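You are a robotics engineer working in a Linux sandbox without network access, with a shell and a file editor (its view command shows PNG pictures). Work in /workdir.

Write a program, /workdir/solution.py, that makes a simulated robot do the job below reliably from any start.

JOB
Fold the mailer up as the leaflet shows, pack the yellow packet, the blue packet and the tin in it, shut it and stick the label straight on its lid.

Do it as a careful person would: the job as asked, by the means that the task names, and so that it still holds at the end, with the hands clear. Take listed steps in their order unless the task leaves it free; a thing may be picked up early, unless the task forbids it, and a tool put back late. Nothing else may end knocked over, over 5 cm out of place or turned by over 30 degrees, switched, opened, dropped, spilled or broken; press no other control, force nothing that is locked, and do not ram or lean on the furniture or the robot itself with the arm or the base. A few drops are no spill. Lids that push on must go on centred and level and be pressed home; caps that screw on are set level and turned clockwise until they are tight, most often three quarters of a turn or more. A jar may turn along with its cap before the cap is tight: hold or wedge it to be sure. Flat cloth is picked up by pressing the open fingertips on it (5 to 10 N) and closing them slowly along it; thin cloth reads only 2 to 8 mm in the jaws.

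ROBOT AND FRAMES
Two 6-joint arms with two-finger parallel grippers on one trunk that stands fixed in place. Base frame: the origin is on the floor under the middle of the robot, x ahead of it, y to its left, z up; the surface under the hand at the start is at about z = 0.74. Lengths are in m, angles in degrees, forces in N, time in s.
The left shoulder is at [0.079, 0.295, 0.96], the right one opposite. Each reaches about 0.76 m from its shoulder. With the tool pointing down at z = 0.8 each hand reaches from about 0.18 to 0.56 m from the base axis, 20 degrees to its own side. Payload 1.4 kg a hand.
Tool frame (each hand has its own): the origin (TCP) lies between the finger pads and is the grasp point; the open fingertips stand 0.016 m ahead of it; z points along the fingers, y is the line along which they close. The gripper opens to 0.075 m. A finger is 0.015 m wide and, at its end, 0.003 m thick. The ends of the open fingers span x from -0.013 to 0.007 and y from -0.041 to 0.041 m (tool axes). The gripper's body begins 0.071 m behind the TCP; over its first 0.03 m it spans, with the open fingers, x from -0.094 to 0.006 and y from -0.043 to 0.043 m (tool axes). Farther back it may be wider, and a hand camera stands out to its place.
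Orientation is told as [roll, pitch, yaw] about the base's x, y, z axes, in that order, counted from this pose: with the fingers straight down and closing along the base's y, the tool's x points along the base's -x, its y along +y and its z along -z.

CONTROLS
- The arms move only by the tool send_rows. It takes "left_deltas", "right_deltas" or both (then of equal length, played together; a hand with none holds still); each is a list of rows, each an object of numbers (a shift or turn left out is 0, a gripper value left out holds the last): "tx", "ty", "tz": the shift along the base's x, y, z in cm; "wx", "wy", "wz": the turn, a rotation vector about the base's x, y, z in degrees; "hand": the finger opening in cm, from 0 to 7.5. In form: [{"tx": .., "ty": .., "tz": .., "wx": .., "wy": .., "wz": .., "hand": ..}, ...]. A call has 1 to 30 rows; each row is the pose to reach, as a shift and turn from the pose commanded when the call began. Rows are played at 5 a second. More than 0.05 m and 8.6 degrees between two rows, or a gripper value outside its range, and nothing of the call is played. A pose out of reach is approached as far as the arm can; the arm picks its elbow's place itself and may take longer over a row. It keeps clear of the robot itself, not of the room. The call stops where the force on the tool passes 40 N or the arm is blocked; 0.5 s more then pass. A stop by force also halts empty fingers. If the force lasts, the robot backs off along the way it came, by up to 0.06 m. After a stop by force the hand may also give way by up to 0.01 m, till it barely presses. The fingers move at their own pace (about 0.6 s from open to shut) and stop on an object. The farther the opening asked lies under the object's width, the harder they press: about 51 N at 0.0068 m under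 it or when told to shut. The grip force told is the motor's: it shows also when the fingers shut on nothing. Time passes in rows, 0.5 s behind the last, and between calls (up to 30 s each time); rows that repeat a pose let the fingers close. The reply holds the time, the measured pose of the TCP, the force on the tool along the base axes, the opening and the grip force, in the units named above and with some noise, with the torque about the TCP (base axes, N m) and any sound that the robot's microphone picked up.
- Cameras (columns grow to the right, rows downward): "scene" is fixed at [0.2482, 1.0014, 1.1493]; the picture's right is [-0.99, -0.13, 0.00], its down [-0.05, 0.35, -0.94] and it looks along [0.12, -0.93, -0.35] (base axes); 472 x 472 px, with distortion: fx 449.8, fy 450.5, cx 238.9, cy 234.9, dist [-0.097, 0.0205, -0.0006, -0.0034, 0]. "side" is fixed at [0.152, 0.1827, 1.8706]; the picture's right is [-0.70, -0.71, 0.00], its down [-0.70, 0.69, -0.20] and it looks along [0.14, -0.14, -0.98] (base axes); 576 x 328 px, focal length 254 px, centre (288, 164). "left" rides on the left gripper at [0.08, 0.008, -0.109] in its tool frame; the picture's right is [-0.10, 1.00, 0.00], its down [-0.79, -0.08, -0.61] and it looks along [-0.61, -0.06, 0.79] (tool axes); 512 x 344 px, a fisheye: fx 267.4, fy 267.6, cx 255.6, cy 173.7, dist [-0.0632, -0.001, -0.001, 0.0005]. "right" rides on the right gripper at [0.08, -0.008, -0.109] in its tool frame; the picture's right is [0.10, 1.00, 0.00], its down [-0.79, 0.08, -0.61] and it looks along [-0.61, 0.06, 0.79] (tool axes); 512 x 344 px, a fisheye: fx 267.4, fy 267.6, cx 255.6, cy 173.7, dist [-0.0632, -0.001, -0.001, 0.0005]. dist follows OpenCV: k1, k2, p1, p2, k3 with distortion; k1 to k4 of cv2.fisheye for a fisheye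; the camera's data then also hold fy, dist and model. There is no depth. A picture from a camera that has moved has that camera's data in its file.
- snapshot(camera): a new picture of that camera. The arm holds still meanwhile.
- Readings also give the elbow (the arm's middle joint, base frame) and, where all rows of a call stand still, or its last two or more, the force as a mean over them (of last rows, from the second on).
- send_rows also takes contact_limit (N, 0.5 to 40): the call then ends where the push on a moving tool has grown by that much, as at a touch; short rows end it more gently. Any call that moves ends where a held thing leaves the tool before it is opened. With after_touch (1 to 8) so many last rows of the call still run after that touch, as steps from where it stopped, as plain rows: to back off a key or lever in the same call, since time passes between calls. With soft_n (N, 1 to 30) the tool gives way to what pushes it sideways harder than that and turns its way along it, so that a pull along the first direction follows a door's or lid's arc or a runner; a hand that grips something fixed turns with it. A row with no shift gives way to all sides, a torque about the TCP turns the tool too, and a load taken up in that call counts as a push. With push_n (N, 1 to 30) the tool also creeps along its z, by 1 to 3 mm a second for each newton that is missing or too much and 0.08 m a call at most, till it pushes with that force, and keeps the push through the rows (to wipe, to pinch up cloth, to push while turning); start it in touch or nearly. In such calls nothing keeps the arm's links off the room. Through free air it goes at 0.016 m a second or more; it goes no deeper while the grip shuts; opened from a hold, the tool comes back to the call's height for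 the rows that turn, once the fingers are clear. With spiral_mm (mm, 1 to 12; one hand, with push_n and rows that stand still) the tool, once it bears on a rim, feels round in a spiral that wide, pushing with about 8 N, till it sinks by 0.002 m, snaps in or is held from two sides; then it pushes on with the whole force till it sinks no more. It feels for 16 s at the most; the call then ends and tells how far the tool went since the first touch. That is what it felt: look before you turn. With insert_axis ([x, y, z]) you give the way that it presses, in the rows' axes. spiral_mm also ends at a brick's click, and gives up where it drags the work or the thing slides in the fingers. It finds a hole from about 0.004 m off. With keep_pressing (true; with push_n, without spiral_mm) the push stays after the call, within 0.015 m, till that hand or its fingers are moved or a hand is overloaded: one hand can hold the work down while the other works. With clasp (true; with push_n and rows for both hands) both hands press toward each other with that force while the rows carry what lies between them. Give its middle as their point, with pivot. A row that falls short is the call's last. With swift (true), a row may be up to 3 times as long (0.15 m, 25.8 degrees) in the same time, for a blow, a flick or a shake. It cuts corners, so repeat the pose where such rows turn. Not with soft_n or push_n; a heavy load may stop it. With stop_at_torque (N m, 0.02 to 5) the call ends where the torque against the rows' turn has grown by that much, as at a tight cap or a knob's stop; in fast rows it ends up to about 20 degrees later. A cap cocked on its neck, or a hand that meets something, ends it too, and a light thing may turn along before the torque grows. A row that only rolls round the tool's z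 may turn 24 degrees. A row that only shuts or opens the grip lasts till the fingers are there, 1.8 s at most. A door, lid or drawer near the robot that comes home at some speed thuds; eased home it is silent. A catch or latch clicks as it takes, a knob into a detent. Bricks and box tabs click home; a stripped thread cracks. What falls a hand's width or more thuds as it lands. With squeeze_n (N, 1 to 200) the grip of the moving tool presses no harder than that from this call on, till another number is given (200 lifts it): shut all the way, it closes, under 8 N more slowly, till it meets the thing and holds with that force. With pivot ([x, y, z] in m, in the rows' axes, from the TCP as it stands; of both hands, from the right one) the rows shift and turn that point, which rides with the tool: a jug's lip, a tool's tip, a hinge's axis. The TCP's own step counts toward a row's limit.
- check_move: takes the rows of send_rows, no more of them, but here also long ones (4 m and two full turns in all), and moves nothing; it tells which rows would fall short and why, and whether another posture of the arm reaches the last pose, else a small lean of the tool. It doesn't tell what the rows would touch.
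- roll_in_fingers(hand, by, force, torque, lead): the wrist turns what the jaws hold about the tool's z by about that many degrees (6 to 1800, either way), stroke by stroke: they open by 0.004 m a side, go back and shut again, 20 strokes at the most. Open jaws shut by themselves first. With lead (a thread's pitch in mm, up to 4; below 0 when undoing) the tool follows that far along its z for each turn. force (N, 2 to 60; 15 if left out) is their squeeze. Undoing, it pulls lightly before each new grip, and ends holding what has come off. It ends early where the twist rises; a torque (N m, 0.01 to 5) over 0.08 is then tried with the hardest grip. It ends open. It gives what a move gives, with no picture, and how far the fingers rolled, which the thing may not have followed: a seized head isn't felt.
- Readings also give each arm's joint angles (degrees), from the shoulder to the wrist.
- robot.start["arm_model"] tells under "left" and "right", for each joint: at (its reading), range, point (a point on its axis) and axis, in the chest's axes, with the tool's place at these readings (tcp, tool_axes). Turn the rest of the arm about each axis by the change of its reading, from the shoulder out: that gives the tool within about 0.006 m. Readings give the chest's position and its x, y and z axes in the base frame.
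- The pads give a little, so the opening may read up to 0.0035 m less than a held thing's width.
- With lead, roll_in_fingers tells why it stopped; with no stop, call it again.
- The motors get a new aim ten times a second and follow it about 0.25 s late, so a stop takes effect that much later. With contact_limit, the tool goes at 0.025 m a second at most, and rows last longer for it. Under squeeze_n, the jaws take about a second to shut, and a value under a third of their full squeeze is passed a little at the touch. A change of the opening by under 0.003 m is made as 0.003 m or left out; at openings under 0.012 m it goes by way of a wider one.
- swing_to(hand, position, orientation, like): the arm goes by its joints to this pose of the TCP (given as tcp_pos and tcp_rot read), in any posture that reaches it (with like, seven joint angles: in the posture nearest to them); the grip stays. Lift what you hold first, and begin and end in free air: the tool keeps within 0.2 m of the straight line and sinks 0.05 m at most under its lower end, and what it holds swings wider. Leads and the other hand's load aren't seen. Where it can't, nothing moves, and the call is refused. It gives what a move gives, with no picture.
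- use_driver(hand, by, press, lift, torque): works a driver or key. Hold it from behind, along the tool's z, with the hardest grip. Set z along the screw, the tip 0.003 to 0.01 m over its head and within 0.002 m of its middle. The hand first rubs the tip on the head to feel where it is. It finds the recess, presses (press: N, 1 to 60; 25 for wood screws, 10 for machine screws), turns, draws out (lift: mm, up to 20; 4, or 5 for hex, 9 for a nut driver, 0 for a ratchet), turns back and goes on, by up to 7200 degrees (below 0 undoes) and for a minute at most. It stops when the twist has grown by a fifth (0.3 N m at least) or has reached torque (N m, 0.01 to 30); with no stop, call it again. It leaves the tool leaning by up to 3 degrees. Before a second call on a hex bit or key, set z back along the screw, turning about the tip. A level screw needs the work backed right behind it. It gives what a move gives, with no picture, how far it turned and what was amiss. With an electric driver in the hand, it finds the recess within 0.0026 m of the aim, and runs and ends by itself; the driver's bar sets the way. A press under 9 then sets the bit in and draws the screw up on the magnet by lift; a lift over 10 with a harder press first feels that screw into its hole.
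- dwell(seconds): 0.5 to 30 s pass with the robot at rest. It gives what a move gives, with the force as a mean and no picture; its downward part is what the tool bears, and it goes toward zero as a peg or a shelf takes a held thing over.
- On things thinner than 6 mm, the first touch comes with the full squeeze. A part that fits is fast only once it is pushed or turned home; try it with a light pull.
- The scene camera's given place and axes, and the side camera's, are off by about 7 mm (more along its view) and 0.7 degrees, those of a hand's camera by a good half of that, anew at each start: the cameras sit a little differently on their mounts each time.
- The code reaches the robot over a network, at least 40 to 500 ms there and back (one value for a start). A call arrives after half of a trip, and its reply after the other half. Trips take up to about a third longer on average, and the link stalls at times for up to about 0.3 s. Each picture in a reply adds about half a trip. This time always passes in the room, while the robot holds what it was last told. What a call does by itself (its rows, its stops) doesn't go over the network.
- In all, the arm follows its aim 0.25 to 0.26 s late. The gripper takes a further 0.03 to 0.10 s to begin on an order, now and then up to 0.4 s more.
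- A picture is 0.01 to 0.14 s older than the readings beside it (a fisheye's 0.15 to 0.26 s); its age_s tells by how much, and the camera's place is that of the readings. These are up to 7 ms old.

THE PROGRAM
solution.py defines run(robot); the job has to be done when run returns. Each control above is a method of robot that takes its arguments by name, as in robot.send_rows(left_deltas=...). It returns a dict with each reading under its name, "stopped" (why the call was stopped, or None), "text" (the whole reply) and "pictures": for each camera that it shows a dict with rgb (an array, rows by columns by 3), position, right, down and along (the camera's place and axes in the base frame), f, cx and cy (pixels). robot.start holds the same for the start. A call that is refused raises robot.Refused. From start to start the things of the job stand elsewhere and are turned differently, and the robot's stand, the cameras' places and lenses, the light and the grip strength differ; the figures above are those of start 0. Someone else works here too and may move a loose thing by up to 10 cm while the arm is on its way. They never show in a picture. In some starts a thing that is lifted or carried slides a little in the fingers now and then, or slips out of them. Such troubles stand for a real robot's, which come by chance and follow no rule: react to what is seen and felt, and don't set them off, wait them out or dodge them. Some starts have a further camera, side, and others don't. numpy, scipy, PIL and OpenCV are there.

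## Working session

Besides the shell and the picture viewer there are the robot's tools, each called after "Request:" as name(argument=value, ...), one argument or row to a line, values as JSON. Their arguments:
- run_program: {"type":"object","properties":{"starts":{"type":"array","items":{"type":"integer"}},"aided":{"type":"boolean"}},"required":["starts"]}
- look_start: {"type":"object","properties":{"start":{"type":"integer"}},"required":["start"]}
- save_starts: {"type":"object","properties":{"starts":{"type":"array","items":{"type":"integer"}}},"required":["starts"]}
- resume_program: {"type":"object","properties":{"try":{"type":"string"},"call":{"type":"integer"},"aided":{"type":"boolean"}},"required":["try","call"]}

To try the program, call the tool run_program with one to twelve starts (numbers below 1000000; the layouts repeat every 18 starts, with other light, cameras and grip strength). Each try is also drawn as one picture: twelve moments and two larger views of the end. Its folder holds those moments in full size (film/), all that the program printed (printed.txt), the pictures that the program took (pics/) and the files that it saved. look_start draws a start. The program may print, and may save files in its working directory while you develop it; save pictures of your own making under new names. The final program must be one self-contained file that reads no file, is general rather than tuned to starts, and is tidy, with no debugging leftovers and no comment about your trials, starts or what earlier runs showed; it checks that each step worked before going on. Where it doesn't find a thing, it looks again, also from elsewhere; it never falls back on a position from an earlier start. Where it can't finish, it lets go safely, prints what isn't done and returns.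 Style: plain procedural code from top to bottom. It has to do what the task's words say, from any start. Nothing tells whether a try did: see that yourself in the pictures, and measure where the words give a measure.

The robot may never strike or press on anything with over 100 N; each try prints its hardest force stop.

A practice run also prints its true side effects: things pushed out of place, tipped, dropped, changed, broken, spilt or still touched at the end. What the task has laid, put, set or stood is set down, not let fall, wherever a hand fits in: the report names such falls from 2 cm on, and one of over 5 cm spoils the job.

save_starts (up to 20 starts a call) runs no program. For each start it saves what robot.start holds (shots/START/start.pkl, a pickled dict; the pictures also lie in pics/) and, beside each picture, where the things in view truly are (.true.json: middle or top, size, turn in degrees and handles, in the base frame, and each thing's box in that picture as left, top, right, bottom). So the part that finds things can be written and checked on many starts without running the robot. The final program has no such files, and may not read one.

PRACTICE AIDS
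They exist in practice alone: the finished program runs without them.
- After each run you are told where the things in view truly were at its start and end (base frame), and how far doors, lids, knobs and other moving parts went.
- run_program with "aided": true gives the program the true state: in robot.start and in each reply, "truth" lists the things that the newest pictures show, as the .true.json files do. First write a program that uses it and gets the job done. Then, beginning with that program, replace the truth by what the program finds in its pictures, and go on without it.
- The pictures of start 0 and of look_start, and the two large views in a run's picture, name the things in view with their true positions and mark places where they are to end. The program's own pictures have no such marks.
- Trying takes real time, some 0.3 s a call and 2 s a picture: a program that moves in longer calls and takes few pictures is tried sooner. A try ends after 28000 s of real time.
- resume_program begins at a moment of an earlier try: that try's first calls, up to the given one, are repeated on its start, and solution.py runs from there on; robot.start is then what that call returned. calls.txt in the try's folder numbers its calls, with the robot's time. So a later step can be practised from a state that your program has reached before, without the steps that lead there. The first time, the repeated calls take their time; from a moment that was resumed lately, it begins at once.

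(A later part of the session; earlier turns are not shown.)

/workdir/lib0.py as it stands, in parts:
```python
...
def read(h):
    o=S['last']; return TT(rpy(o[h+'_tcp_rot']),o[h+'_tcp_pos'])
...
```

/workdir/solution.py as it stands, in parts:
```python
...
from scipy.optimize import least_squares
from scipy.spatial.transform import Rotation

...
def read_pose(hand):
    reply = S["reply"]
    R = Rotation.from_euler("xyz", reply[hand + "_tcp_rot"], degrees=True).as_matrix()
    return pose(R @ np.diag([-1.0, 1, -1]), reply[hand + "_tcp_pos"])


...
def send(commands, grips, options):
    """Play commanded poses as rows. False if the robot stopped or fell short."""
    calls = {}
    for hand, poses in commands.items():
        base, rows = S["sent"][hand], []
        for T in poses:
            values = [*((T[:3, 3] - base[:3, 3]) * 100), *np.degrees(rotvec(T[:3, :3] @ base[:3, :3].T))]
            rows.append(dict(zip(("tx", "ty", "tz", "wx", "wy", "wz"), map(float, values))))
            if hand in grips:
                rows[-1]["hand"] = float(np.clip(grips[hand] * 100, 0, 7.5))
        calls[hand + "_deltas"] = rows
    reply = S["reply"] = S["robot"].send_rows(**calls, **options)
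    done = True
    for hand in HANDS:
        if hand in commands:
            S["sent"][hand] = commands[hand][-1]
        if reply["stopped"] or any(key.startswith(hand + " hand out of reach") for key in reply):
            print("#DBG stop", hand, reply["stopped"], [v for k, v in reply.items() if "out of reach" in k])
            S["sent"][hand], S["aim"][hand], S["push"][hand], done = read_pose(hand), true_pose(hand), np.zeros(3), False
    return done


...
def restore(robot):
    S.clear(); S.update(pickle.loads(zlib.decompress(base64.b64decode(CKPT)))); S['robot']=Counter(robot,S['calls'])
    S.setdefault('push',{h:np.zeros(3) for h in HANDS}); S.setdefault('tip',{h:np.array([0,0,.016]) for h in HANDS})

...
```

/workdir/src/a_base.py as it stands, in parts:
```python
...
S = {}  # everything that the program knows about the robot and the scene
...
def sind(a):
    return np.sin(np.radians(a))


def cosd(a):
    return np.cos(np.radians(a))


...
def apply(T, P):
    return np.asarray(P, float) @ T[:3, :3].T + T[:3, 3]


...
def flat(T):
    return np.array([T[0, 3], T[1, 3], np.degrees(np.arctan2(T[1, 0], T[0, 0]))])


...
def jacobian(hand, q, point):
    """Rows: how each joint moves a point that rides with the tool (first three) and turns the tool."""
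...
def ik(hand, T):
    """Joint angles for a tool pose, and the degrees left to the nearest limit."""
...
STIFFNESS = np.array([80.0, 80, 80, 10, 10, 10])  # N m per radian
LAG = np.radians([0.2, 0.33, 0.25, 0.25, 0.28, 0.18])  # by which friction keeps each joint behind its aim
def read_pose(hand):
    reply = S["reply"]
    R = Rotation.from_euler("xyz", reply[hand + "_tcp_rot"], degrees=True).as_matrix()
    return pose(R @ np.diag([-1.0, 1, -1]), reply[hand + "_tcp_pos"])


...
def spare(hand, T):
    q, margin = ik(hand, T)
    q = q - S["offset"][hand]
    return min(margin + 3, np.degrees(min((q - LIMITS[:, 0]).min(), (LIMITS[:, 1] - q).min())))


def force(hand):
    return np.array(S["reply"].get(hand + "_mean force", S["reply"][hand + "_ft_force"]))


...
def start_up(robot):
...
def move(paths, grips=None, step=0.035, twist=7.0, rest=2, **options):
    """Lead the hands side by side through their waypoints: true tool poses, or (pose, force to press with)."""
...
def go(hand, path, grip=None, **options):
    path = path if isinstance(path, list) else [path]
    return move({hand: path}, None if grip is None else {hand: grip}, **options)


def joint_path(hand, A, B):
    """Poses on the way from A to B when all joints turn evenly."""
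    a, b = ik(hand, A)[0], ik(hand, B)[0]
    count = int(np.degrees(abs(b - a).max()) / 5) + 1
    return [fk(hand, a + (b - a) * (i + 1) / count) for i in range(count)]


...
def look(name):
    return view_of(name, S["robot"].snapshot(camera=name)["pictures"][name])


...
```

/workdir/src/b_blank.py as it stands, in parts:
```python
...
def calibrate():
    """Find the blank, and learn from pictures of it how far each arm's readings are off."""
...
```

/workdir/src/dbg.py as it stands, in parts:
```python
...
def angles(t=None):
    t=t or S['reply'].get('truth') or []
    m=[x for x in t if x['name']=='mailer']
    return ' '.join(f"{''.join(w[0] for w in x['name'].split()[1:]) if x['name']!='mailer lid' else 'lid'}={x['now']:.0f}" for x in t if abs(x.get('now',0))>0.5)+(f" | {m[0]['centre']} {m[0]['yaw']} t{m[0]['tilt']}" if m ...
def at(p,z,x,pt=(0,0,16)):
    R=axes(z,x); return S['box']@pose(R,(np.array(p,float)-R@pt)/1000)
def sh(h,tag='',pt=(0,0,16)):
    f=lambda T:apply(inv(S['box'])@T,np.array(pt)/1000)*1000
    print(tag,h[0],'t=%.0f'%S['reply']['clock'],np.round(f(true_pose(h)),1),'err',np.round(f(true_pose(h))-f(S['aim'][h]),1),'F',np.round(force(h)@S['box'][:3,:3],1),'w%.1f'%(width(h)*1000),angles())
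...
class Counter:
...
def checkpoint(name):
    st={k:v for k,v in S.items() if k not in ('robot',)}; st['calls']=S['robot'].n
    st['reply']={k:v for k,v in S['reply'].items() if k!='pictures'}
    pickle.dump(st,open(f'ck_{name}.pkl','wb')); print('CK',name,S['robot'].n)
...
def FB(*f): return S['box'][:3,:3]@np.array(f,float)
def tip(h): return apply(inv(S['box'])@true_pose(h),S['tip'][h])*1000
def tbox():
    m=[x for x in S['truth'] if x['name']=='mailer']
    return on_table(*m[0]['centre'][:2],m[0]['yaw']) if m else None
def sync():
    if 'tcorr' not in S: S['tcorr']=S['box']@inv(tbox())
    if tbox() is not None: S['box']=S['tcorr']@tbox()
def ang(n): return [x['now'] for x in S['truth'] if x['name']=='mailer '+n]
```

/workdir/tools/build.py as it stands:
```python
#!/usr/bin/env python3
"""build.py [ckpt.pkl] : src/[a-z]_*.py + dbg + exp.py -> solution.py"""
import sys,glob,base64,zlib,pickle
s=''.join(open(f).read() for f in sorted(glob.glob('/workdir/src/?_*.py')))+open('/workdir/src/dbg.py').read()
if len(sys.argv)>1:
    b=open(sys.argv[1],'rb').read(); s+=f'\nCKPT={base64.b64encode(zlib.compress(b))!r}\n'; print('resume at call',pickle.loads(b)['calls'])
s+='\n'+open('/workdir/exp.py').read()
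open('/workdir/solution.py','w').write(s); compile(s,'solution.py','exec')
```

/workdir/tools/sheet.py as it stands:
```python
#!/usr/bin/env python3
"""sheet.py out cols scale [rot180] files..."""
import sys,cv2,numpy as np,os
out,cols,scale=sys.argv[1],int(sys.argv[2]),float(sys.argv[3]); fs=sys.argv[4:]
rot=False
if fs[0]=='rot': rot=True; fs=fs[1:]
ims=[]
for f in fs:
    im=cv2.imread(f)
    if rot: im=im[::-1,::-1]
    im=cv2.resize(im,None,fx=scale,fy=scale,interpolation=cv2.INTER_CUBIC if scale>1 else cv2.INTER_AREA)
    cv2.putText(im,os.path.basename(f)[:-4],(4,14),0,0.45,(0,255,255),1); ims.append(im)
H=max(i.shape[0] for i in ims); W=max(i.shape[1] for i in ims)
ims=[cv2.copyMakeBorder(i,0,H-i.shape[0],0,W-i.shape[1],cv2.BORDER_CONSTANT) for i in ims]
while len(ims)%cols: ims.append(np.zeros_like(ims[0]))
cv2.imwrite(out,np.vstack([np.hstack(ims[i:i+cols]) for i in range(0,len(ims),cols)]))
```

View /workdir/tmp/a.png

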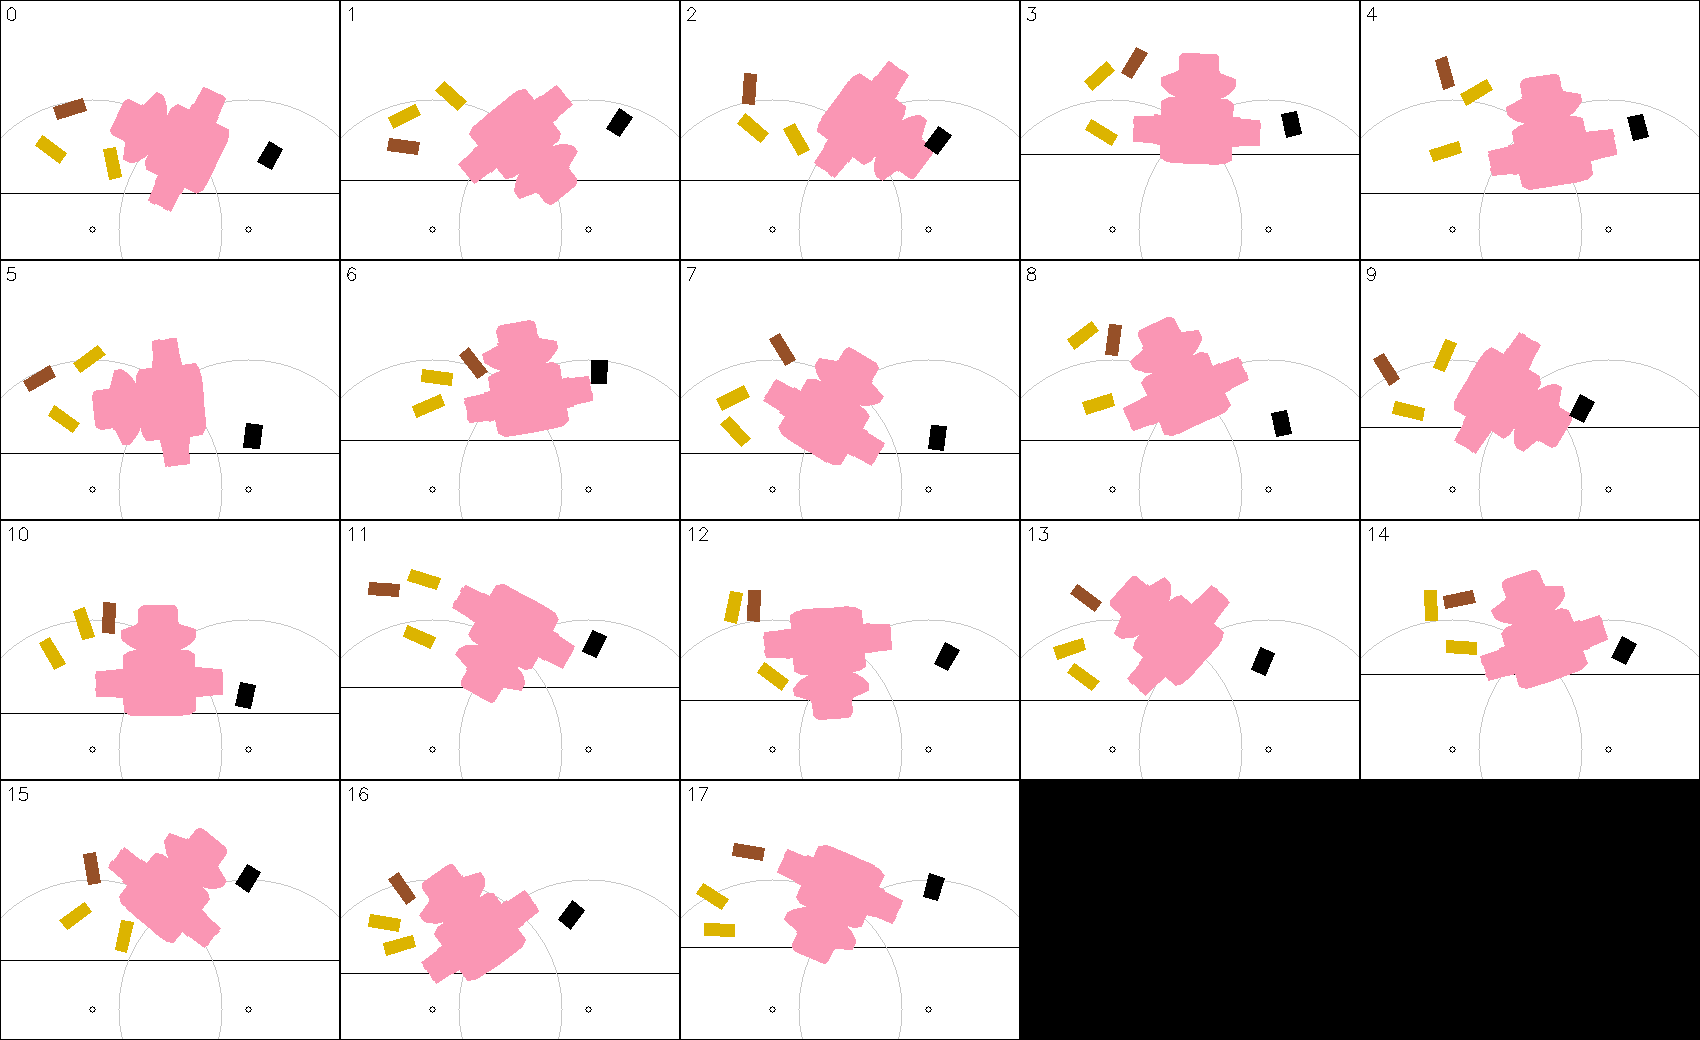

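```bash
cd /workdir; cat >> src/dbg.py <<'E'
def fest(h):
    """force at the tip from the joints' deflection, box frame"""
    q=ik(h,read_pose(h))[0]; qc=ik(h,S['sent'][h])[0]; J=jacobian(h,q,apply(read_pose(h),S['tip'][h]))[:,:3]
    w=1/(LAG*STIFFNESS); return np.linalg.lstsq(J*w[:,None],(qc-q)*STIFFNESS*w,rcond=None)[0]@S['box'][:3,:3]
def both(paths,grips=None,**o): return move({h:joint_path(h,S['aim'][h],T) for h,T in paths.items()},grips,**o)
E
cat > exp.py <<'E'
def run(robot):
    start_up(Counter(robot)); robot=S['robot']
    calibrate(); sync(); print(flat(S['box']),flat(tbox())); checkpoint('cal')
    D=[-sind(25),0,-cosd(25)]; X=[1,0,0]
    H=lambda z:at([35,15,z],D,X)
    Z=np.array([sind(50)*sind(30),sind(50)*cosd(30),-cosd(50)])
    P=lambda y,z:at([25,y,z],Z,[1,0,0])
    print(spare('left',P(-115,-15)),spare('left',P(-150,-15)),spare('left',P(-60,60)),spare('right',H(3)))
    both({'right':H(80),'left':P(-160,80)},{'right':0,'left':0})
    move({'right':[H(10)],'left':[P(-150,-18),P(-113,-18)]},step=0.015)
    move({'right':[H(3),(H(3),FB(0,0,-10))]},step=0.003); sh('right'); sh('left')
    checkpoint('a')
    F=np.zeros(3)
    for a in (0,10,20,30,40,50,60,70):
        T=P(-54-57*cosd(a)-8*cosd(a)*0,57*sind(a)-10*max(0,1-a/40))
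        for k in range(2):
            move({'left':[(T,FB(*F))],'right':[(H(3),FB(0,-0.6*F[1],-10))]},step=0.005,rest=2)
            F=fest('left')*[0,1,1]
        sh('left',f"{a} {ang('front wall')} {np.round(F,1)}")
    move({'left':[P(-130,50),P(-150,60)],'right':[(H(3),FB(0,0,-10))]},step=0.01); print(ang('front wall'))
    robot.dwell(seconds=10); print(ang('front wall')); checkpoint('b'); look('scene')
E
python3 tools/build.py
```

```text
(no output)
```

Request:
run_program(
  starts=[3],
  aided=true,
)

```text
start 3: the program ran to its end; ended at 144 s after 65 calls; force stops 0; side effects: none; picture: runs/017_start3/film.png
truly, at the start (base frame, m): mailer middle [0.441, -0.024, 0.741], turned -92.0 degrees; packet middle [0.436, 0.342, 0.748], turned -122.0 degrees; mailer inside top [0.445, -0.025, 0.743], turned -92.0 degrees; packet middle [0.651, 0.35, 0.748], turned 132.0 degrees; tin middle [0.702, 0.217, 0.748], turned -32.0 degrees; label middle [0.467, -0.389, 0.815], turned -78.0 degrees; mailer right front ear middle [0.347, -0.132, 0.741], turned to -0.0 degrees (shut 90.0, open 0.0); mailer front wall middle [0.351, -0.021, 0.741], turned to -0.0 degrees (shut 90.0, open 0.0); mailer right outer wall middle [0.436, -0.152, 0.741], turned to -0.0 degrees (shut 90.0, open 0.0); mailer right wall top middle [0.434, -0.192, 0.741], turned to 0.0 degrees (shut 90.0, open 0.0); mailer right inner wall middle [0.433, -0.231, 0.741], turned to 0.0 degrees (shut 90.0, open 0.0); mailer left front ear middle [0.356, 0.09, 0.741], turned to -0.0 degrees (shut 90.0, open 0.0); mailer right back ear middle [0.525, -0.139, 0.741], turned to 0.0 degrees (shut 90.0, open 0.0); mailer back wall middle [0.531, -0.028, 0.741], turned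 to -0.0 degrees (shut 90.0, open 0.0); mailer left outer wall middle [0.446, 0.103, 0.741], turned to -0.0 degrees (shut 90.0, open 0.0); mailer left wall top middle [0.447, 0.143, 0.741], turned to 0.0 degrees (shut 90.0, open 0.0)
truly, at the end (base frame, m): mailer middle [0.441, -0.024, 0.741], turned -92.0 degrees; packet middle [0.436, 0.342, 0.748], turned -122.0 degrees; mailer inside top [0.445, -0.025, 0.743], turned -92.0 degrees; packet middle [0.651, 0.35, 0.748], turned 132.0 degrees; tin middle [0.702, 0.217, 0.748], turned -32.0 degrees; label middle [0.467, -0.389, 0.815], turned -78.0 degrees; mailer front wall middle [0.351, -0.021, 0.741], turned to -0.0 degrees (shut 90.0, open 0.0); mailer right outer wall middle [0.436, -0.152, 0.741], turned to -0.0 degrees (shut 90.0, open 0.0); mailer right front ear middle [0.347, -0.132, 0.741], turned to -0.0 degrees (shut 90.0, open 0.0); mailer right wall top middle [0.434, -0.192, 0.741], turned to 0.0 degrees (shut 90.0, open 0.0); mailer right back ear middle [0.525, -0.139, 0.741], turned to 0.0 degrees (shut 90.0, open 0.0); mailer back wall middle [0.531, -0.028, 0.741], turned to -0.0 degrees (shut 90.0, open 0.0); mailer left front ear middle [0.356, 0.09, 0.741], turned to -0.0 degrees (shut 90.0, open 0.0); mailer right inner wall middle [0.433, -0.231, 0.741], turned to 0.0 degrees (shut 90.0, open 0.0); mailer left outer wall middle [0.446, 0.103, 0.741], turned to -0.0 degrees (shut 90.0, open 0.0); mailer right lid wing middle [0.615, -0.138, 0.741], turned to 0.0 degrees (shut 90.0, open 0.0)
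truly, parts that move: mailer right front ear turns from 90 (shut) to 0 (open) degrees: -0 at the start, -0 to -0 on the way, -0 at the end; mailer front wall turns from 90 (shut) to 0 (open) degrees: -0 at the start, -0 to -0 on the way, -0 at the end; mailer right outer wall turns from 90 (shut) to 0 (open) degrees: -0 at the start, -0 to -0 on the way, -0 at the end; mailer right wall top turns from 90 (shut) to 0 (open) degrees: 0 at the start, 0 to 0 on the way, 0 at the end; mailer right inner wall turns from 90 (shut) to 0 (open) degrees: 0 at the start, 0 to 0 on the way, 0 at the end; mailer left front ear turns from 90 (shut) to 0 (open) degrees: -0 at the start, -0 to -0 on the way, -0 at the end; mailer right back ear turns from 90 (shut) to 0 (open) degrees: 0 at the start, 0 to 0 on the way, 0 at the end; mailer back wall turns from 90 (shut) to 0 (open) degrees: -0 at the start, -0 to -0 on the way, -0 at the end
2. 147. -47. 107. 125.]
#DBG stop left None ['row 1 (row 1: joint 6 at its end (1 is at the shoulder); short by 0.005 m and 2.0 degrees)']
50 [-0.0] [0. 0. 0.] l t=129 [  11.9 -100.7   40.1] err [0. 0. 0.] F [-0.5 -0.8  1.4] w0.0  | [0.441, -0.024, 0.741] -92.0 t0
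#DBG limit left [ 51.  30. 149. -46. 106. 118.]
#DBG limit left [ 51.  30. 148. -46. 106. 120.]
#DBG limit left [ 51.  31. 147. -45. 106. 121.]
#DBG limit left [ 51.  31. 147. -45. 106. 123.]
#DBG limit left [ 51.  31. 146. -45. 106. 125.]
#DBG stop left None ['row 1 (row 1: joint 6 at its end (1 is at the shoulder); short by 0.003 m and 2.0 degrees)']
#DBG limit left [ 51.  30. 149. -46. 105. 118.]
#DBG limit left [ 51.  31. 148. -46. 106. 120.]
#DBG limit left [ 51.  31. 147. -46. 106. 121.]
#DBG limit left [ 51.  31. 147. -45. 106. 123.]
#DBG limit left [ 51.  31. 146. -45. 106. 125.]
#DBG stop left None ['row 2 (row 2: joint 6 at its end (1 is at the shoulder); short by 0.006 m and 3.0 degrees)']
60 [-0.0] [0. 0. 0.] l t=131 [ 11.9 -94.1  40.5] err [0. 0. 0.] F [-0.2 -0.4  0.1] w0.0  | [0.441, -0.024, 0.741] -92.0 t0
#DBG limit left [ 50.  31. 148. -46. 105. 117.]
#DBG limit left [ 50.  31. 147. -46. 105. 119.]
#DBG limit left [ 50.  31. 147. -45. 105. 120.]
#DBG limit left [ 50.  31. 146. -45. 105. 121.]
#DBG limit left [ 50.  31. 145. -44. 105. 122.]
#DBG limit left [ 50.  31. 145. -43. 105. 124.]
#DBG stop left None ['row 2 (row 2: joint 6 at its end (1 is at the shoulder); short by 0.005 m and 2.0 degrees)']
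#DBG limit left [ 50.  31. 147. -45. 104. 118.]
#DBG limit left [ 50.  31. 147. -45. 105. 119.]
#DBG limit left [ 50.  31. 146. -44. 105. 121.]
#DBG limit left [ 50.  31. 145. -44. 105. 122.]
#DBG limit left [ 50.  31. 145. -43. 105. 124.]
#DBG stop left None ['row 2 (row 2: joint 6 at its end (1 is at the shoulder); short by 0.006 m and 3.0 degrees)']
70 [-0.0] [0. 0. 0.] l t=133 [ 12.4 -85.4  42.9] err [0. 0. 0.] F [-0.9  0.6  0.3] w0.0  | [0.441, -0.024, 0.741] -92.0 t0
#DBG limit left [ 51.  30. 149. -46. 105. 119.]
#DBG limit left [ 53.  30. 150. -47. 107. 122.]
#DBG limit left [ 55.  29. 151. -47. 109. 125.]
#DBG limit left [ 57.  29. 151. -47. 110. 128.]
#DBG limit left [ 59.  28. 152. -46. 112. 131.]
#DBG limit left [ 61.  27. 153. -45. 113. 131.]
#DBG limit left [ 62.  26. 153. -44. 114. 133.]
#DBG limit left [ 63.  24. 154. -43. 115. 134.]
#DBG stop left None ['row 1 (row 1: joint 6 at its end (1 is at the shoulder); short by 0.009 m and 2.0 degrees)']
[-0.0]
[-0.0]
CK b 64
```

```bash
cd /workdir
cat > tools/dry.py <<'E'
#!/usr/bin/env python3
"""dry.py : run solution.py (with embedded checkpoint) on a fake ideal robot; reports joint limits only"""
import sys,io,contextlib,os
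os.chdir('/workdir/tmp')
g={}; exec(open('/workdir/solution.py').read(),g); S=g['S']; np=g['np']
class Fake:
    start={}; Refused=Exception
    def reply(s):
        r=dict(S['reply']); r['stopped']=None; r={k:v for k,v in r.items() if 'out of reach' not in k}
        for h in g['HANDS']:
            q=g['ik'](h,S['aim'][h])[0]-S['offset'][h]; T=g['fk'](h,q)
            r[h+'_tcp_pos']=T[:3,3]; r[h+'_tcp_rot']=g['Rotation'].from_matrix(T[:3,:3]@np.diag([-1.,1,-1])).as_euler('xyz',degrees=True)
        return r
    def send_rows(s,**k):
        for h in g['HANDS']:
            low[h]=min(low[h],g['spare'](h,S['aim'][h]))
        return s.reply()
    def dwell(s,**k): return s.reply()
low={h:99 for h in g['HANDS']}
g['look']=lambda n:None; g['checkpoint']=lambda n:None
o=io.StringIO()
try:
    with contextlib.redirect_stdout(o): g['run'](Fake())
finally:
    L=o.getvalue().splitlines(); lim=[l for l in L if 'limit' in l]
    if len(sys.argv)>1: print('\n'.join(l for l in L if 'limit' not in l))
    print('limits:',len(lim),lim[:2],lim[-1:],{h:round(v) for h,v in low.items()})
E
cat > exp.py <<'E'
def run(robot):
    restore(robot); robot=S['robot']
    D=[-sind(25),0,-cosd(25)]; X=[1,0,0]
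    H=lambda z:at([35,15,z],D,X)
    Z=np.array([sind(50)*sind(30),sind(50)*cosd(30),-cosd(50)])
    P=lambda y,z:at([25,y,z],Z,[-1,0,0])
    both({'right':H(80),'left':P(-160,80)},{'right':0,'left':0})
    move({'right':[H(10)],'left':[P(-150,-18),P(-113,-18)]},step=0.015)
    move({'right':[H(3),(H(3),FB(0,0,-10))]},step=0.003); sh('right'); sh('left')
    checkpoint('a')
    F=np.zeros(3)
    for a in (0,10,20,30,40,50,60,70):
        T=P(-54-57*cosd(a),57*sind(a)-10*max(0,1-a/40))
        for k in range(2):
            move({'left':[(T,FB(*F))],'right':[(H(3),FB(0,-0.6*F[1],-10))]},step=0.005,rest=2)
            F=np.clip(fest('left')*[0,1,1],-8,8)
        sh('left',f"{a} {ang('front wall')} {np.round(F,1)}")
    move({'left':[P(-130,50),P(-150,60)],'right':[(H(3),FB(0,0,-10))]},step=0.01); print(ang('front wall'))
    robot.dwell(seconds=10); print(ang('front wall')); checkpoint('b'); look('scene')
E
python3 tools/build.py runs/017_start3/ck_cal.pkl; python3 tools/dry.py; grep -E "cal|^\[" runs/017_start3/printed.txt | head -18
```

```text
resume at call 42
limits: 0 [] [] {'left': 39, 'right': 44}
#DBG cal left 0.2 1 [ 0.   0.6  0.9  6.1  1.9 -1.1] [  0.4143  -0.0191 -92.2307]
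#DBG cal left 1.2 1 [ 0.  -0.2  1.3  6.9  1.4 -1.9] [  0.4102  -0.0204 -93.1909]
#DBG cal left 2.7 1 [-0.   0.   0.9  7.1  1.8 -1.4] [  0.4128  -0.02   -92.6315]
#DBG cal left 3.1 1 [ 0.   0.1  1.   6.7  1.8 -1.6] [  0.4134  -0.0204 -92.6112]
#DBG cal left 3.5 1 [-0.   0.1  0.8  6.8  2.  -1.5] [  0.4132  -0.0203 -92.5016]
#DBG cal left 1.5 1 [ 0.   0.1  0.9  6.8  2.  -1.5] [  0.413   -0.0203 -92.4541]
#DBG cal left 6.1 1 [ 0.   0.5  0.4  7.   1.9 -1.4] [  0.4154  -0.0201 -92.3948]
#DBG cal left 3.4 1 [ 0.   0.5  0.5  6.9  1.9 -1.4] [  0.4153  -0.0196 -92.4034]
#DBG cal right 0.3 1 [ 3.  -0.1  0.7 -0.5  1.   0. ] [  0.4265  -0.0069 -90.3686]
#DBG cal right 1.3 1 [ 2.8  0.4 -0.8  0.3  0.9 -0.9] [  0.4307  -0.0022 -89.5861]
#DBG cal right 2.4 1 [ 2.9  0.3 -0.7  0.2  0.9 -0.9] [  0.4311  -0.002  -89.5173]
#DBG cal right 3.3 1 [ 3.   0.4 -0.5 -0.2  1.  -0.7] [  0.4298  -0.0046 -89.7647]
#DBG cal right 2.2 1 [ 3.   0.3 -0.2 -0.4  1.  -0.8] [  0.4301  -0.005  -89.7096]
#DBG cal right 2.7 1 [ 2.9  0.1 -0.2 -0.2  0.9 -0.9] [  0.4305  -0.0049 -89.6329]
#DBG cal right 1.7 1 [ 2.9 -0.1 -0.1 -0.2  0.9 -0.9] [  0.4307  -0.005  -89.6053]
#DBG cal right 2.5 1 [ 2.9 -0.3  0.2 -0.3  0.9 -0.9] [  0.4302  -0.0057 -89.69  ]
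[  0.4302  -0.0057 -89.69  ] [  0.441  -0.024 -92.   ]
CK cal 42
```

Request:
resume_program(
  try="017_start3",
  call=42,
  aided=true,
)

```text
start 3: the program ran to its end; ended at 151 s after 23 calls; force stops 0; side effects: none; picture: runs/018_start3/film.png
truly, at the start (base frame, m): mailer middle [0.441, -0.024, 0.741], turned -92.0 degrees; packet middle [0.436, 0.342, 0.748], turned -122.0 degrees; mailer inside top [0.445, -0.025, 0.743], turned -92.0 degrees; packet middle [0.651, 0.35, 0.748], turned 132.0 degrees; tin middle [0.702, 0.217, 0.748], turned -32.0 degrees; label middle [0.467, -0.389, 0.815], turned -78.0 degrees; mailer right front ear middle [0.347, -0.132, 0.741], turned to -0.0 degrees (shut 90.0, open 0.0); mailer front wall middle [0.351, -0.021, 0.741], turned to -0.0 degrees (shut 90.0, open 0.0); mailer right outer wall middle [0.436, -0.152, 0.741], turned to -0.0 degrees (shut 90.0, open 0.0); mailer right wall top middle [0.434, -0.192, 0.741], turned to 0.0 degrees (shut 90.0, open 0.0); mailer right inner wall middle [0.433, -0.231, 0.741], turned to 0.0 degrees (shut 90.0, open 0.0); mailer left front ear middle [0.356, 0.09, 0.741], turned to -0.0 degrees (shut 90.0, open 0.0); mailer right back ear middle [0.525, -0.139, 0.741], turned to 0.0 degrees (shut 90.0, open 0.0); mailer back wall middle [0.531, -0.028, 0.741], turned to -0.0 degrees (shut 90.0, open 0.0); mailer left outer wall middle [0.446, 0.103, 0.741], turned to -0.0 degrees (shut 90.0, open 0.0); mailer left wall top middle [0.447, 0.143, 0.741], turned to 0.0 degrees (shut 90.0, open 0.0)
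truly, at the end (base frame, m): mailer middle [0.441, -0.024, 0.741], turned -92.0 degrees; packet middle [0.436, 0.342, 0.748], turned -122.0 degrees; mailer inside top [0.445, -0.025, 0.743], turned -92.0 degrees; packet middle [0.651, 0.35, 0.748], turned 132.0 degrees; tin middle [0.702, 0.217, 0.748], turned -32.0 degrees; label middle [0.467, -0.389, 0.815], turned -78.0 degrees; mailer right outer wall middle [0.436, -0.152, 0.741], turned to -0.0 degrees (shut 90.0, open 0.0); mailer front wall middle [0.351, -0.021, 0.741], turned to -0.0 degrees (shut 90.0, open 0.0); mailer right front ear middle [0.347, -0.132, 0.741], turned to -0.0 degrees (shut 90.0, open 0.0); mailer right wall top middle [0.434, -0.192, 0.741], turned to 0.0 degrees (shut 90.0, open 0.0); mailer right back ear middle [0.525, -0.139, 0.741], turned to 0.0 degrees (shut 90.0, open 0.0); mailer back wall middle [0.531, -0.028, 0.741], turned to -0.0 degrees (shut 90.0, open 0.0); mailer right inner wall middle [0.433, -0.231, 0.741], turned to 0.0 degrees (shut 90.0, open 0.0); mailer left front ear middle [0.356, 0.09, 0.741], turned to -0.0 degrees (shut 90.0, open 0.0); mailer left outer wall middle [0.446, 0.103, 0.741], turned to -0.0 degrees (shut 90.0, open 0.0); mailer right lid wing middle [0.615, -0.138, 0.741], turned to 0.0 degrees (shut 90.0, open 0.0)
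truly, parts that move: mailer right front ear turns from 90 (shut) to 0 (open) degrees: -0 at the start, -0 to -0 on the way, -0 at the end; mailer front wall turns from 90 (shut) to 0 (open) degrees: -0 at the start, -0 to -0 on the way, -0 at the end; mailer right outer wall turns from 90 (shut) to 0 (open) degrees: -0 at the start, -0 to -0 on the way, -0 at the end; mailer right wall top turns from 90 (shut) to 0 (open) degrees: 0 at the start, 0 to 0 on the way, 0 at the end; mailer right inner wall turns from 90 (shut) to 0 (open) degrees: 0 at the start, 0 to 0 on the way, 0 at the end; mailer left front ear turns from 90 (shut) to 0 (open) degrees: -0 at the start, -0 to -0 on the way, -0 at the end; mailer right back ear turns from 90 (shut) to 0 (open) degrees: 0 at the start, 0 to 0 on the way, 0 at the end; mailer back wall turns from 90 (shut) to 0 (open) degrees: -0 at the start, -0 to -0 on the way, -0 at the end
#DBG stop left None ["row 2 (row 2: the arm would meet the robot's body; short by 0.014 m and 0.0 degrees)"]
 r t=118 [ 53.  -10.8  20.3] err [ 18.  -25.8  17.3] F [-0.4  1.1  0.1] w0.0  | [0.441, -0.024, 0.741] -92.0 t0
 l t=118 [  21.8 -157.7   64. ] err [-0.1  0.1  0.1] F [-0.5 -0.5  0.2] w0.0  | [0.441, -0.024, 0.741] -92.0 t0
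CK a 46
#DBG stop left None ["row 1 (row 1: the arm would meet the robot's body; short by 0.004 m and 0.0 degrees)"]
#DBG stop left None ["row 1 (row 1: the arm would meet the robot's body; short by 0.006 m and 0.0 degrees)"]
0 [-0.0] [0. 0. 0.] l t=119 [  21.7 -156.9   62.5] err [0. 0. 0.] F [-0.  -1.2  0.2] w0.0  | [0.441, -0.024, 0.741] -92.0 t0
#DBG stop left None ["row 1 (row 1: the arm would meet the robot's body; short by 0.006 m and 0.0 degrees)"]
#DBG stop left None ["row 1 (row 1: the arm would meet the robot's body; short by 0.006 m and 0.0 degrees)"]
10 [-0.0] [0. 0. 0.] l t=121 [  21.7 -156.8   62.7] err [0. 0. 0.] F [-0.6 -0.6 -0.1] w0.0  | [0.441, -0.024, 0.741] -92.0 t0
#DBG stop left None ["row 4 (row 4: the arm would meet the robot's body; short by 0.004 m and 0.0 degrees)"]
#DBG stop left None ["row 1 (row 1: the arm would meet the robot's body; short by 0.006 m and 0.0 degrees)"]
20 [-0.0] [0. 0. 0.] l t=123 [  23.7 -145.1   51.7] err [0. 0. 0.] F [-0.2 -0.9  0.5] w0.0  | [0.441, -0.024, 0.741] -92.0 t0
30 [-0.0] [-0.  -3.2  1.9] l t=127 [  27.9 -103.5   23.1] err [ 2.9 -0.2 -2.9] F [-0.2  0.5 -0.6] w0.0  | [0.441, -0.024, 0.741] -92.0 t0
40 [-0.0] [-0.  -2.6  1.6] l t=130 [  29.1 -100.9   35. ] err [ 4.1 -3.3 -1.6] F [-0.  -0.1 -0.5] w0.0  | [0.441, -0.024, 0.741] -92.0 t0
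50 [-0.0] [-0.  -3.   2.3] l t=132 [ 30.  -93.3  43.3] err [ 5.  -2.6 -0.4] F [-0.1 -0.1 -0.6] w0.0  | [0.441, -0.024, 0.741] -92.0 t0
60 [-0.0] [-0.  -2.3  1.7] l t=135 [ 31.  -82.6  52. ] err [ 6.  -0.1  2.6] F [ 0.1  0.1 -0. ] w0.0  | [0.441, -0.024, 0.741] -92.0 t0
70 [-0.0] [-0.  -2.7  1.8] l t=138 [ 32.2 -74.9  55.4] err [ 7.2 -1.4  1.8] F [ 0.5  0.1 -0.8] w0.0  | [0.441, -0.024, 0.741] -92.0 t0
[-0.0]
[-0.0]
CK b 64
```

```bash
cd /workdir; python3 tools/sheet.py tmp/a.png 3 1 runs/018_start3/film/11_*.png shots/3/pics/000_side.png shots/7/pics/000_scene.png; python3 - <<'E'
import pickle
d=pickle.load(open('shots/3/start.pkl','rb')); print([k for k in d]); print(d['text'][:100] if 'text' in d else '')
print({k:v for k,v in d['arm_model'].items() if k not in('left','right')}); print(d['arm_model']['left'].keys())
for s in range(18):
    d=pickle.load(open(f'shots/{s}/start.pkl','rb')); print(s,d['chest position'],d['chest axes'][0],end=' | ')
E
```

```text
['stopped', 'text', 'clock', 'left_tcp_pos', 'left_tcp_rot', 'left_ft_force', 'left_ft_torque', 'left_grip_width', 'left_finger_force', 'left_joint angles', 'left_elbow', 'right_tcp_pos', 'right_tcp_rot', 'right_ft_force', 'right_ft_torque', 'right_grip_width', 'right_finger_force', 'right_joint angles', 'right_elbow', 'chest position', 'chest axes', 'pictures', 'arm_model']
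clock: 0.0
left_tcp_pos: [0.2409, 0.4888, 0.9929]
left_tcp_rot: [0.9, 0.1, -0.8]
left_ft_force: [0.1
{}
dict_keys(['at', 'range', 'point', 'axis', 'slides', 'tcp', 'tool_axes'])
0 [-0.0001, -0.0001, 0.96] [1.0, 0.0004, 0.0] | 1 [0.0001, 0.0002, 0.96] [1.0, 0.0004, 0.0] | 2 [-0.0, -0.0, 0.96] [1.0, 0.0, 0.0] | 3 [0.0, 0.0, 0.9601] [1.0, 0.0, 0.0] | 4 [0.0001, -0.0, 0.96] [1.0, 0.0004, 0.0] | 5 [-0.0, -0.0001, 0.96] [1.0, 0.0004, 0.0] | 6 [-0.0, -0.0001, 0.9602] [1.0, 0.0, 0.0] | 7 [-0.0, -0.0, 0.9601] [1.0, 0.0, 0.0] | 8 [0.0002, 0.0, 0.96] [1.0, 0.0004, 0.0] | 9 [0.0001, -0.0001, 0.9601] [1.0, 0.0, 0.0] | 10 [-0.0001, 0.0, 0.9601] [1.0, 0.0004, 0.0] | 11 [-0.0001, -0.0001, 0.96] [1.0, 0.0, 0.0] | 12 [-0.0002, -0.0001, 0.96] [1.0, 0.0, 0.0] | 13 [-0.0001, -0.0001, 0.9598] [1.0, 0.0004, 0.0] | 14 [-0.0003, -0.0, 0.9599] [1.0, 0.0, 0.0] | 15 [0.0002, 0.0001, 0.9601] [1.0, 0.0004, 0.0] | 16 [-0.0001, 0.0001, 0.9599] [1.0, 0.0, 0.0] | 17 [0.0001, -0.0, 0.9601] [1.0, 0.0004, 0.0] | 
```

View /workdir/tmp/a.png

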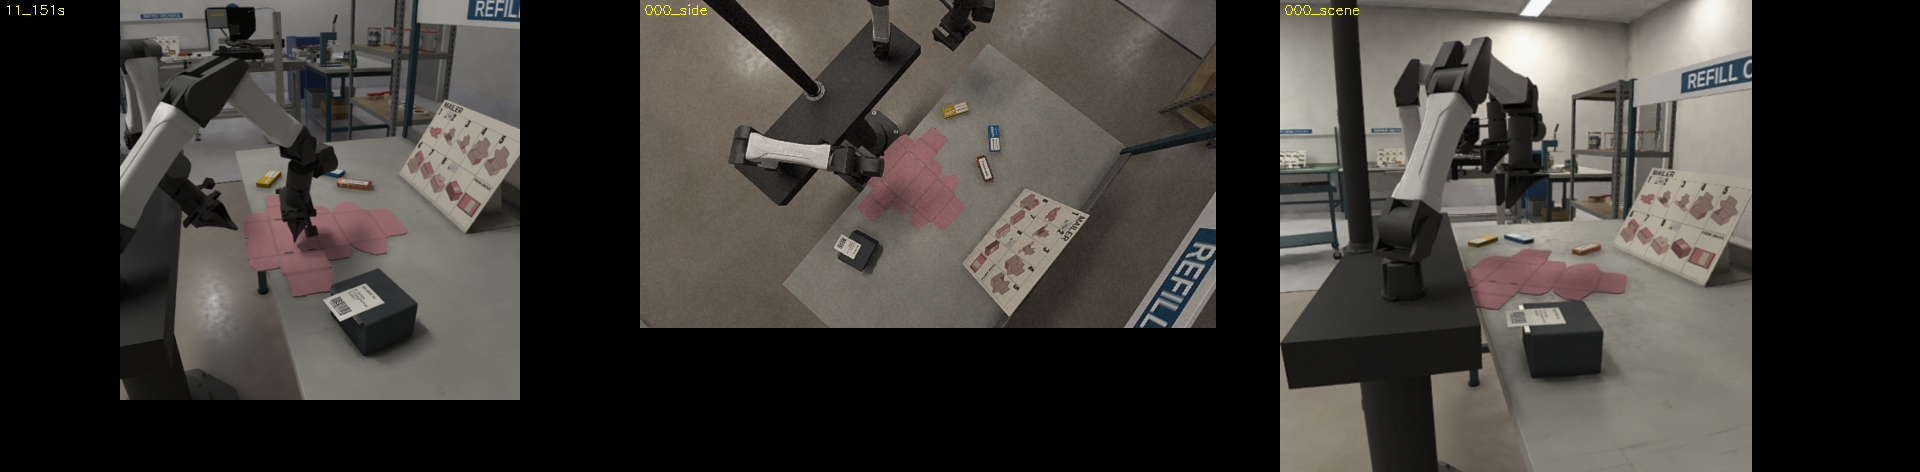

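```bash
cd /workdir
cat > exp.py <<'E'
def run(robot):
    restore(robot); robot=S['robot']
    pt=(0,12.5,16); XL=[1,0,0]; S['tip']['left']=np.array(pt)/1000
    D=[-sind(20),0,-cosd(20)]; X=[1,0,0]
    H=lambda y,z:at([30,y,z],D,X)
    go('right',[H(40,3),H(40,10),H(30,10),H(30,3),(H(30,3),FB(0,0,-14))],step=0.004)
    tilt,N=5,10
    Z=[0,sind(tilt),-cosd(tilt)]
    P=lambda y,z:at([28,y,z],Z,XL,pt)
    go('left',[P(-135,10)],0.025,step=0.01)
    go('left',[P(-128,0),(P(-128,0),FB(0,0,-1))],step=0.003)
    z0=tip('left')[2]
    go('left',[(P(-124,z0),FB(0,3,-2))],step=0.003)
    y0=tip('left')[1]
    move({'left':[(P(y0,z0),FB(0,N,-2))],'right':[(H(30,3),FB(0,-6,-14))]},step=0.003); sh('left',pt=pt)
    y0,z0=tip('left')[1:]; Ft=0; checkpoint('e')
    for k in range(40):
        y,z=tip('left')[1:]; a=np.degrees(np.arctan2(z-z0,y0+72-y)); r=np.hypot(z-z0,y0+72-y)
        if k: 
            f=force('left')@S['box'][:3,:3]; g=fest('left')
            print('%.0f r%.0f'%(a,r),ang('front wall'),'Ft %.1f'%Ft,'meas N %.1f T %.1f'%(-f[1]*cosd(a)+f[2]*sind(a),-f[1]*sind(a)-f[2]*cosd(a)),'est N %.1f T %.1f'%(g[1]*cosd(a)-g[2]*sind(a),g[1]*sind(a)+g[2]*cosd(a)))
            Ft+=np.clip((goal-a)*0.15,-1,0.7)
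        if r<62 or a>62: break
        goal=a+5; b=a+4
        F=np.array([0,N*cosd(b)+Ft*sind(b),-N*sind(b)+Ft*cosd(b)]); goal=a+4
        if not move({'left':[(P(y0+72-72*cosd(b),z0+72*sind(b)),FB(*F))],'right':[(H(30,3),FB(0,-0.6*F[1],-14))]},step=0.005,rest=2): break
    move({'left':[P(y,z+5),P(-150,60)],'right':[(H(30,3),FB(0,0,-14))]},step=0.01); print(ang('front wall'))
    robot.dwell(seconds=10); print(ang('front wall'))
    checkpoint('c')
E
python3 tools/build.py runs/010_start15/ck_b.pkl; python3 tools/dry.py 2>&1 | tail -3
```

```text
resume at call 47
limits: 0 [] [] {'left': 36, 'right': 38}
```

Request:
resume_program(
  try="010_start15",
  call=47,
  aided=true,
)

```text
start 15: the program ran to its end; ended at 164 s after 14 calls; force stops 0; side effects: refill is still touched; picture: runs/019_start15/film.png
truly, at the start (base frame, m): mailer middle [0.491, 0.023, 0.741], turned -130.0 degrees; packet middle [0.343, 0.178, 0.748], turned 168.0 degrees; mailer inside top [0.494, 0.021, 0.743], turned -130.0 degrees; packet middle [0.421, 0.365, 0.748], turned 127.0 degrees; tin middle [0.603, 0.302, 0.748], turned 10.0 degrees; label middle [0.566, -0.298, 0.815], turned -123.0 degrees; mailer front wall middle [0.422, 0.081, 0.741], turned to 0.0 degrees (shut 90.0, open 0.0); mailer left front ear middle [0.494, 0.166, 0.741], turned to -0.0 degrees (shut 90.0, open 0.0); mailer right front ear middle [0.351, -0.005, 0.741], turned to -0.0 degrees (shut 90.0, open 0.0); mailer right inner wall middle [0.359, -0.135, 0.741], turned to 0.0 degrees (shut 90.0, open 0.0); mailer right wall top middle [0.384, -0.105, 0.741], turned to 0.0 degrees (shut 90.0, open 0.0); mailer right outer wall middle [0.41, -0.075, 0.741], turned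 to -0.0 degrees (shut 90.0, open 0.0); mailer left outer wall middle [0.573, 0.121, 0.741], turned to -0.0 degrees (shut 90.0, open 0.0); mailer left wall top middle [0.598, 0.152, 0.741], turned to 0.0 degrees (shut 90.0, open 0.0); mailer left inner wall middle [0.623, 0.182, 0.741], turned to 0.0 degrees (shut 90.0, open 0.0); mailer right back ear middle [0.488, -0.119, 0.741], turned to 0.0 degrees (shut 90.0, open 0.0)
truly, at the end (base frame, m): mailer middle [0.493, 0.023, 0.741], turned -130.0 degrees; packet middle [0.343, 0.178, 0.748], turned 168.0 degrees; mailer inside top [0.496, 0.02, 0.743], turned -130.0 degrees; packet middle [0.421, 0.365, 0.748], turned 127.0 degrees; tin middle [0.603, 0.302, 0.748], turned 10.0 degrees; label middle [0.566, -0.298, 0.815], turned -123.0 degrees; mailer back wall middle [0.562, -0.035, 0.741], turned to 0.0 degrees (shut 90.0, open 0.0); mailer front wall middle [0.423, 0.081, 0.742], turned to 0.6 degrees (shut 90.0, open 0.0); mailer right back ear middle [0.49, -0.12, 0.742], turned to 0.0 degrees (shut 90.0, open 0.0); mailer right outer wall middle [0.411, -0.075, 0.742], turned to 0.1 degrees (shut 90.0, open 0.0); mailer right front ear middle [0.353, -0.006, 0.742], turned to 0.0 degrees (shut 90.0, open 0.0); mailer right wall top middle [0.385, -0.106, 0.742], turned to 0.0 degrees (shut 90.0, open 0.0); mailer lid middle [0.63, -0.092, 0.742], turned to -0.0 degrees (shut 90.0, open 0.0); mailer left back ear middle [0.632, 0.051, 0.742], turned to 0.0 degrees (shut 90.0, open 0.0); mailer left front ear middle [0.496, 0.166, 0.742], turned to -0.0 degrees (shut 90.0, open 0.0); mailer right lid wing middle [0.562, -0.173, 0.741], turned to 0.0 degrees (shut 90.0, open 0.0)
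truly, parts that move: mailer front wall turns from 90 (shut) to 0 (open) degrees: 0 at the start, 0 to 4.4 on the way, 0.6 at the end; mailer left front ear turns from 90 (shut) to 0 (open) degrees: -0 at the start, -0 to -0 on the way, -0 at the end; mailer right front ear turns from 90 (shut) to 0 (open) degrees: -0 at the start, -0 to -0 on the way, 0 at the end; mailer right inner wall turns from 90 (shut) to 0 (open) degrees: 0 at the start, 0 to 0 on the way, 0 at the end; mailer right wall top turns from 90 (shut) to 0 (open) degrees: 0 at the start, 0 to 0 on the way, 0 at the end; mailer right outer wall turns from 90 (shut) to 0 (open) degrees: -0 at the start, -0 to 0.1 on the way, 0.1 at the end; mailer left outer wall turns from 90 (shut) to 0 (open) degrees: -0 at the start, -0 to -0 on the way, 0 at the end; mailer left wall top turns from 90 (shut) to 0 (open) degrees: 0 at the start, 0 to 0 on the way, 0 at the end
 l t=141 [  28.7 -121.9   -0.3] err [0.7 2.9 0. ] F [ 0.4 -9.6  0.7] w25.8  | [0.491, 0.023, 0.741] -130.0 t0
CK e 52
2 r71 [1.2] Ft 0.0 meas N 10.5 T 1.3 est N 9.4 T 1.9
3 r72 [2.1] Ft 0.4 meas N 10.0 T 2.1 est N 9.3 T 2.4
3 r72 [2.1] Ft 0.8 meas N 10.0 T 1.3 est N 9.2 T 3.2
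3 r72 [2.8] Ft 1.4 meas N 10.8 T 1.3 est N 9.5 T 3.3
4 r71 [3.7] Ft 1.9 meas N 10.2 T 2.3 est N 9.5 T 3.9
5 r72 [4.4] Ft 2.4 meas N 10.7 T 2.7 est N 9.5 T 4.5
#DBG stop left stopped in row 1 (left hand): the arm was blocked (hand on something outside); the commanded pose is now the measured one []
#DBG stop right stopped in row 1 (left hand): the arm was blocked (hand on something outside); the commanded pose is now the measured one []
[0.6]
[0.6]
CK c 61
```

```bash
cd /workdir
cat > exp.py <<'E'
def run(robot):
    restore(robot); robot=S['robot']
    D=[0,sind(20),-cosd(20)]; X=[0,-1,0]
    H=lambda z:at([30,0,z],D,X)
    tilt,N=10,5
    Z=[-sind(tilt),0,-cosd(tilt)]
    pt=(0,-20,16); S['tip']['right']=np.array(pt)/1000
    P=lambda x,z:at([x,0,z],Z,[0,-1,0],pt)
    both({'left':H(80),'right':P(248,80)},{'left':0,'right':0.04})
    move({'left':[H(10)],'right':[P(248,10)]},step=0.015)
    move({'left':[H(3),(H(3),FB(0,0,-10))],'right':[P(246,0),(P(246,0),FB(0,0,-1))]},step=0.003); sh('left'); sh('right',pt=pt)
    z0=tip('right')[2]
    go('right',[(P(241,z0),FB(-2,0,-1.5))],step=0.003)
    x0=tip('right')[0]
    move({'right':[(P(x0,z0),FB(-N,0,-1.5))],'left':[(H(3),FB(2,0,-10))]},step=0.003); sh('right',pt=pt)
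    x0,_,z0=tip('right'); checkpoint('e'); R=151
    for b in (0,3,6,10,15,20,25,30,35,40,45,50,55,60):
        Ft=min(b/20,1)*1.0
        F=np.array([-N*cosd(b)-Ft*sind(b),0,-N*sind(b)+Ft*cosd(b)])
        if not move({'right':[(P(x0-R+R*cosd(b),z0+R*sind(b)),FB(*F))],'left':[(H(3),FB(-0.4*F[0],0,-10))]},step=0.005,rest=2): break
        x,_,z=tip('right'); a=np.degrees(np.arctan2(z-z0,x-x0+R)); r=np.hypot(z-z0,x-x0+R)
        f=force('right')@S['box'][:3,:3]; g=fest('right')
        print(b,'%.0f r%.0f'%(a,r),angles().split('|')[0],'meas N %.1f T %.1f'%(f[0]*cosd(a)+f[2]*sind(a),f[0]*sind(a)-f[2]*cosd(a)),'est N %.1f T %.1f'%(-g[0]*cosd(a)-g[2]*sind(a),-g[0]*sind(a)+g[2]*cosd(a)))
        if r<130: break
    look('scene')
    move({'right':[P(x,z),P(x+40,z+10),P(260,z+10)],'left':[(H(3),FB(0,0,-10))]},step=0.01); print(angles())
    robot.dwell(seconds=10); print(angles())
    checkpoint('c')
E
python3 tools/build.py runs/006_start15/ck_cal.pkl; python3 tools/dry.py v 2>&1 | tail -20|cut -c1-150
```

```text
resume at call 42

limits: 0 [] [] {'left': 36, 'right': 51}
Traceback (most recent call last):
  File "/workdir/tools/dry.py", line 23, in <module>
    with contextlib.redirect_stdout(o): g['run'](Fake())
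                                        ~~~~~~~~^^^^^^^^
  File "<string>", line 593, in run
  File "<string>", line 545, in sh
KeyError: 'clock'
```

```bash
cd /workdir; python3 - <<'E'
s=open('tools/dry.py').read()
s=s.replace("r['stopped']=None;","r['stopped']=None; r.setdefault('clock',0); [r.setdefault(h+k,v) for h in g['HANDS'] for k,v in (('_ft_force',[0,0,0]),('_grip_width',0))]; S.setdefault('truth',[]);")
open('tools/dry.py','w').write(s)
E
python3 tools/dry.py
```

```text
limits: 0 [] [] {'left': 36, 'right': 35}
```

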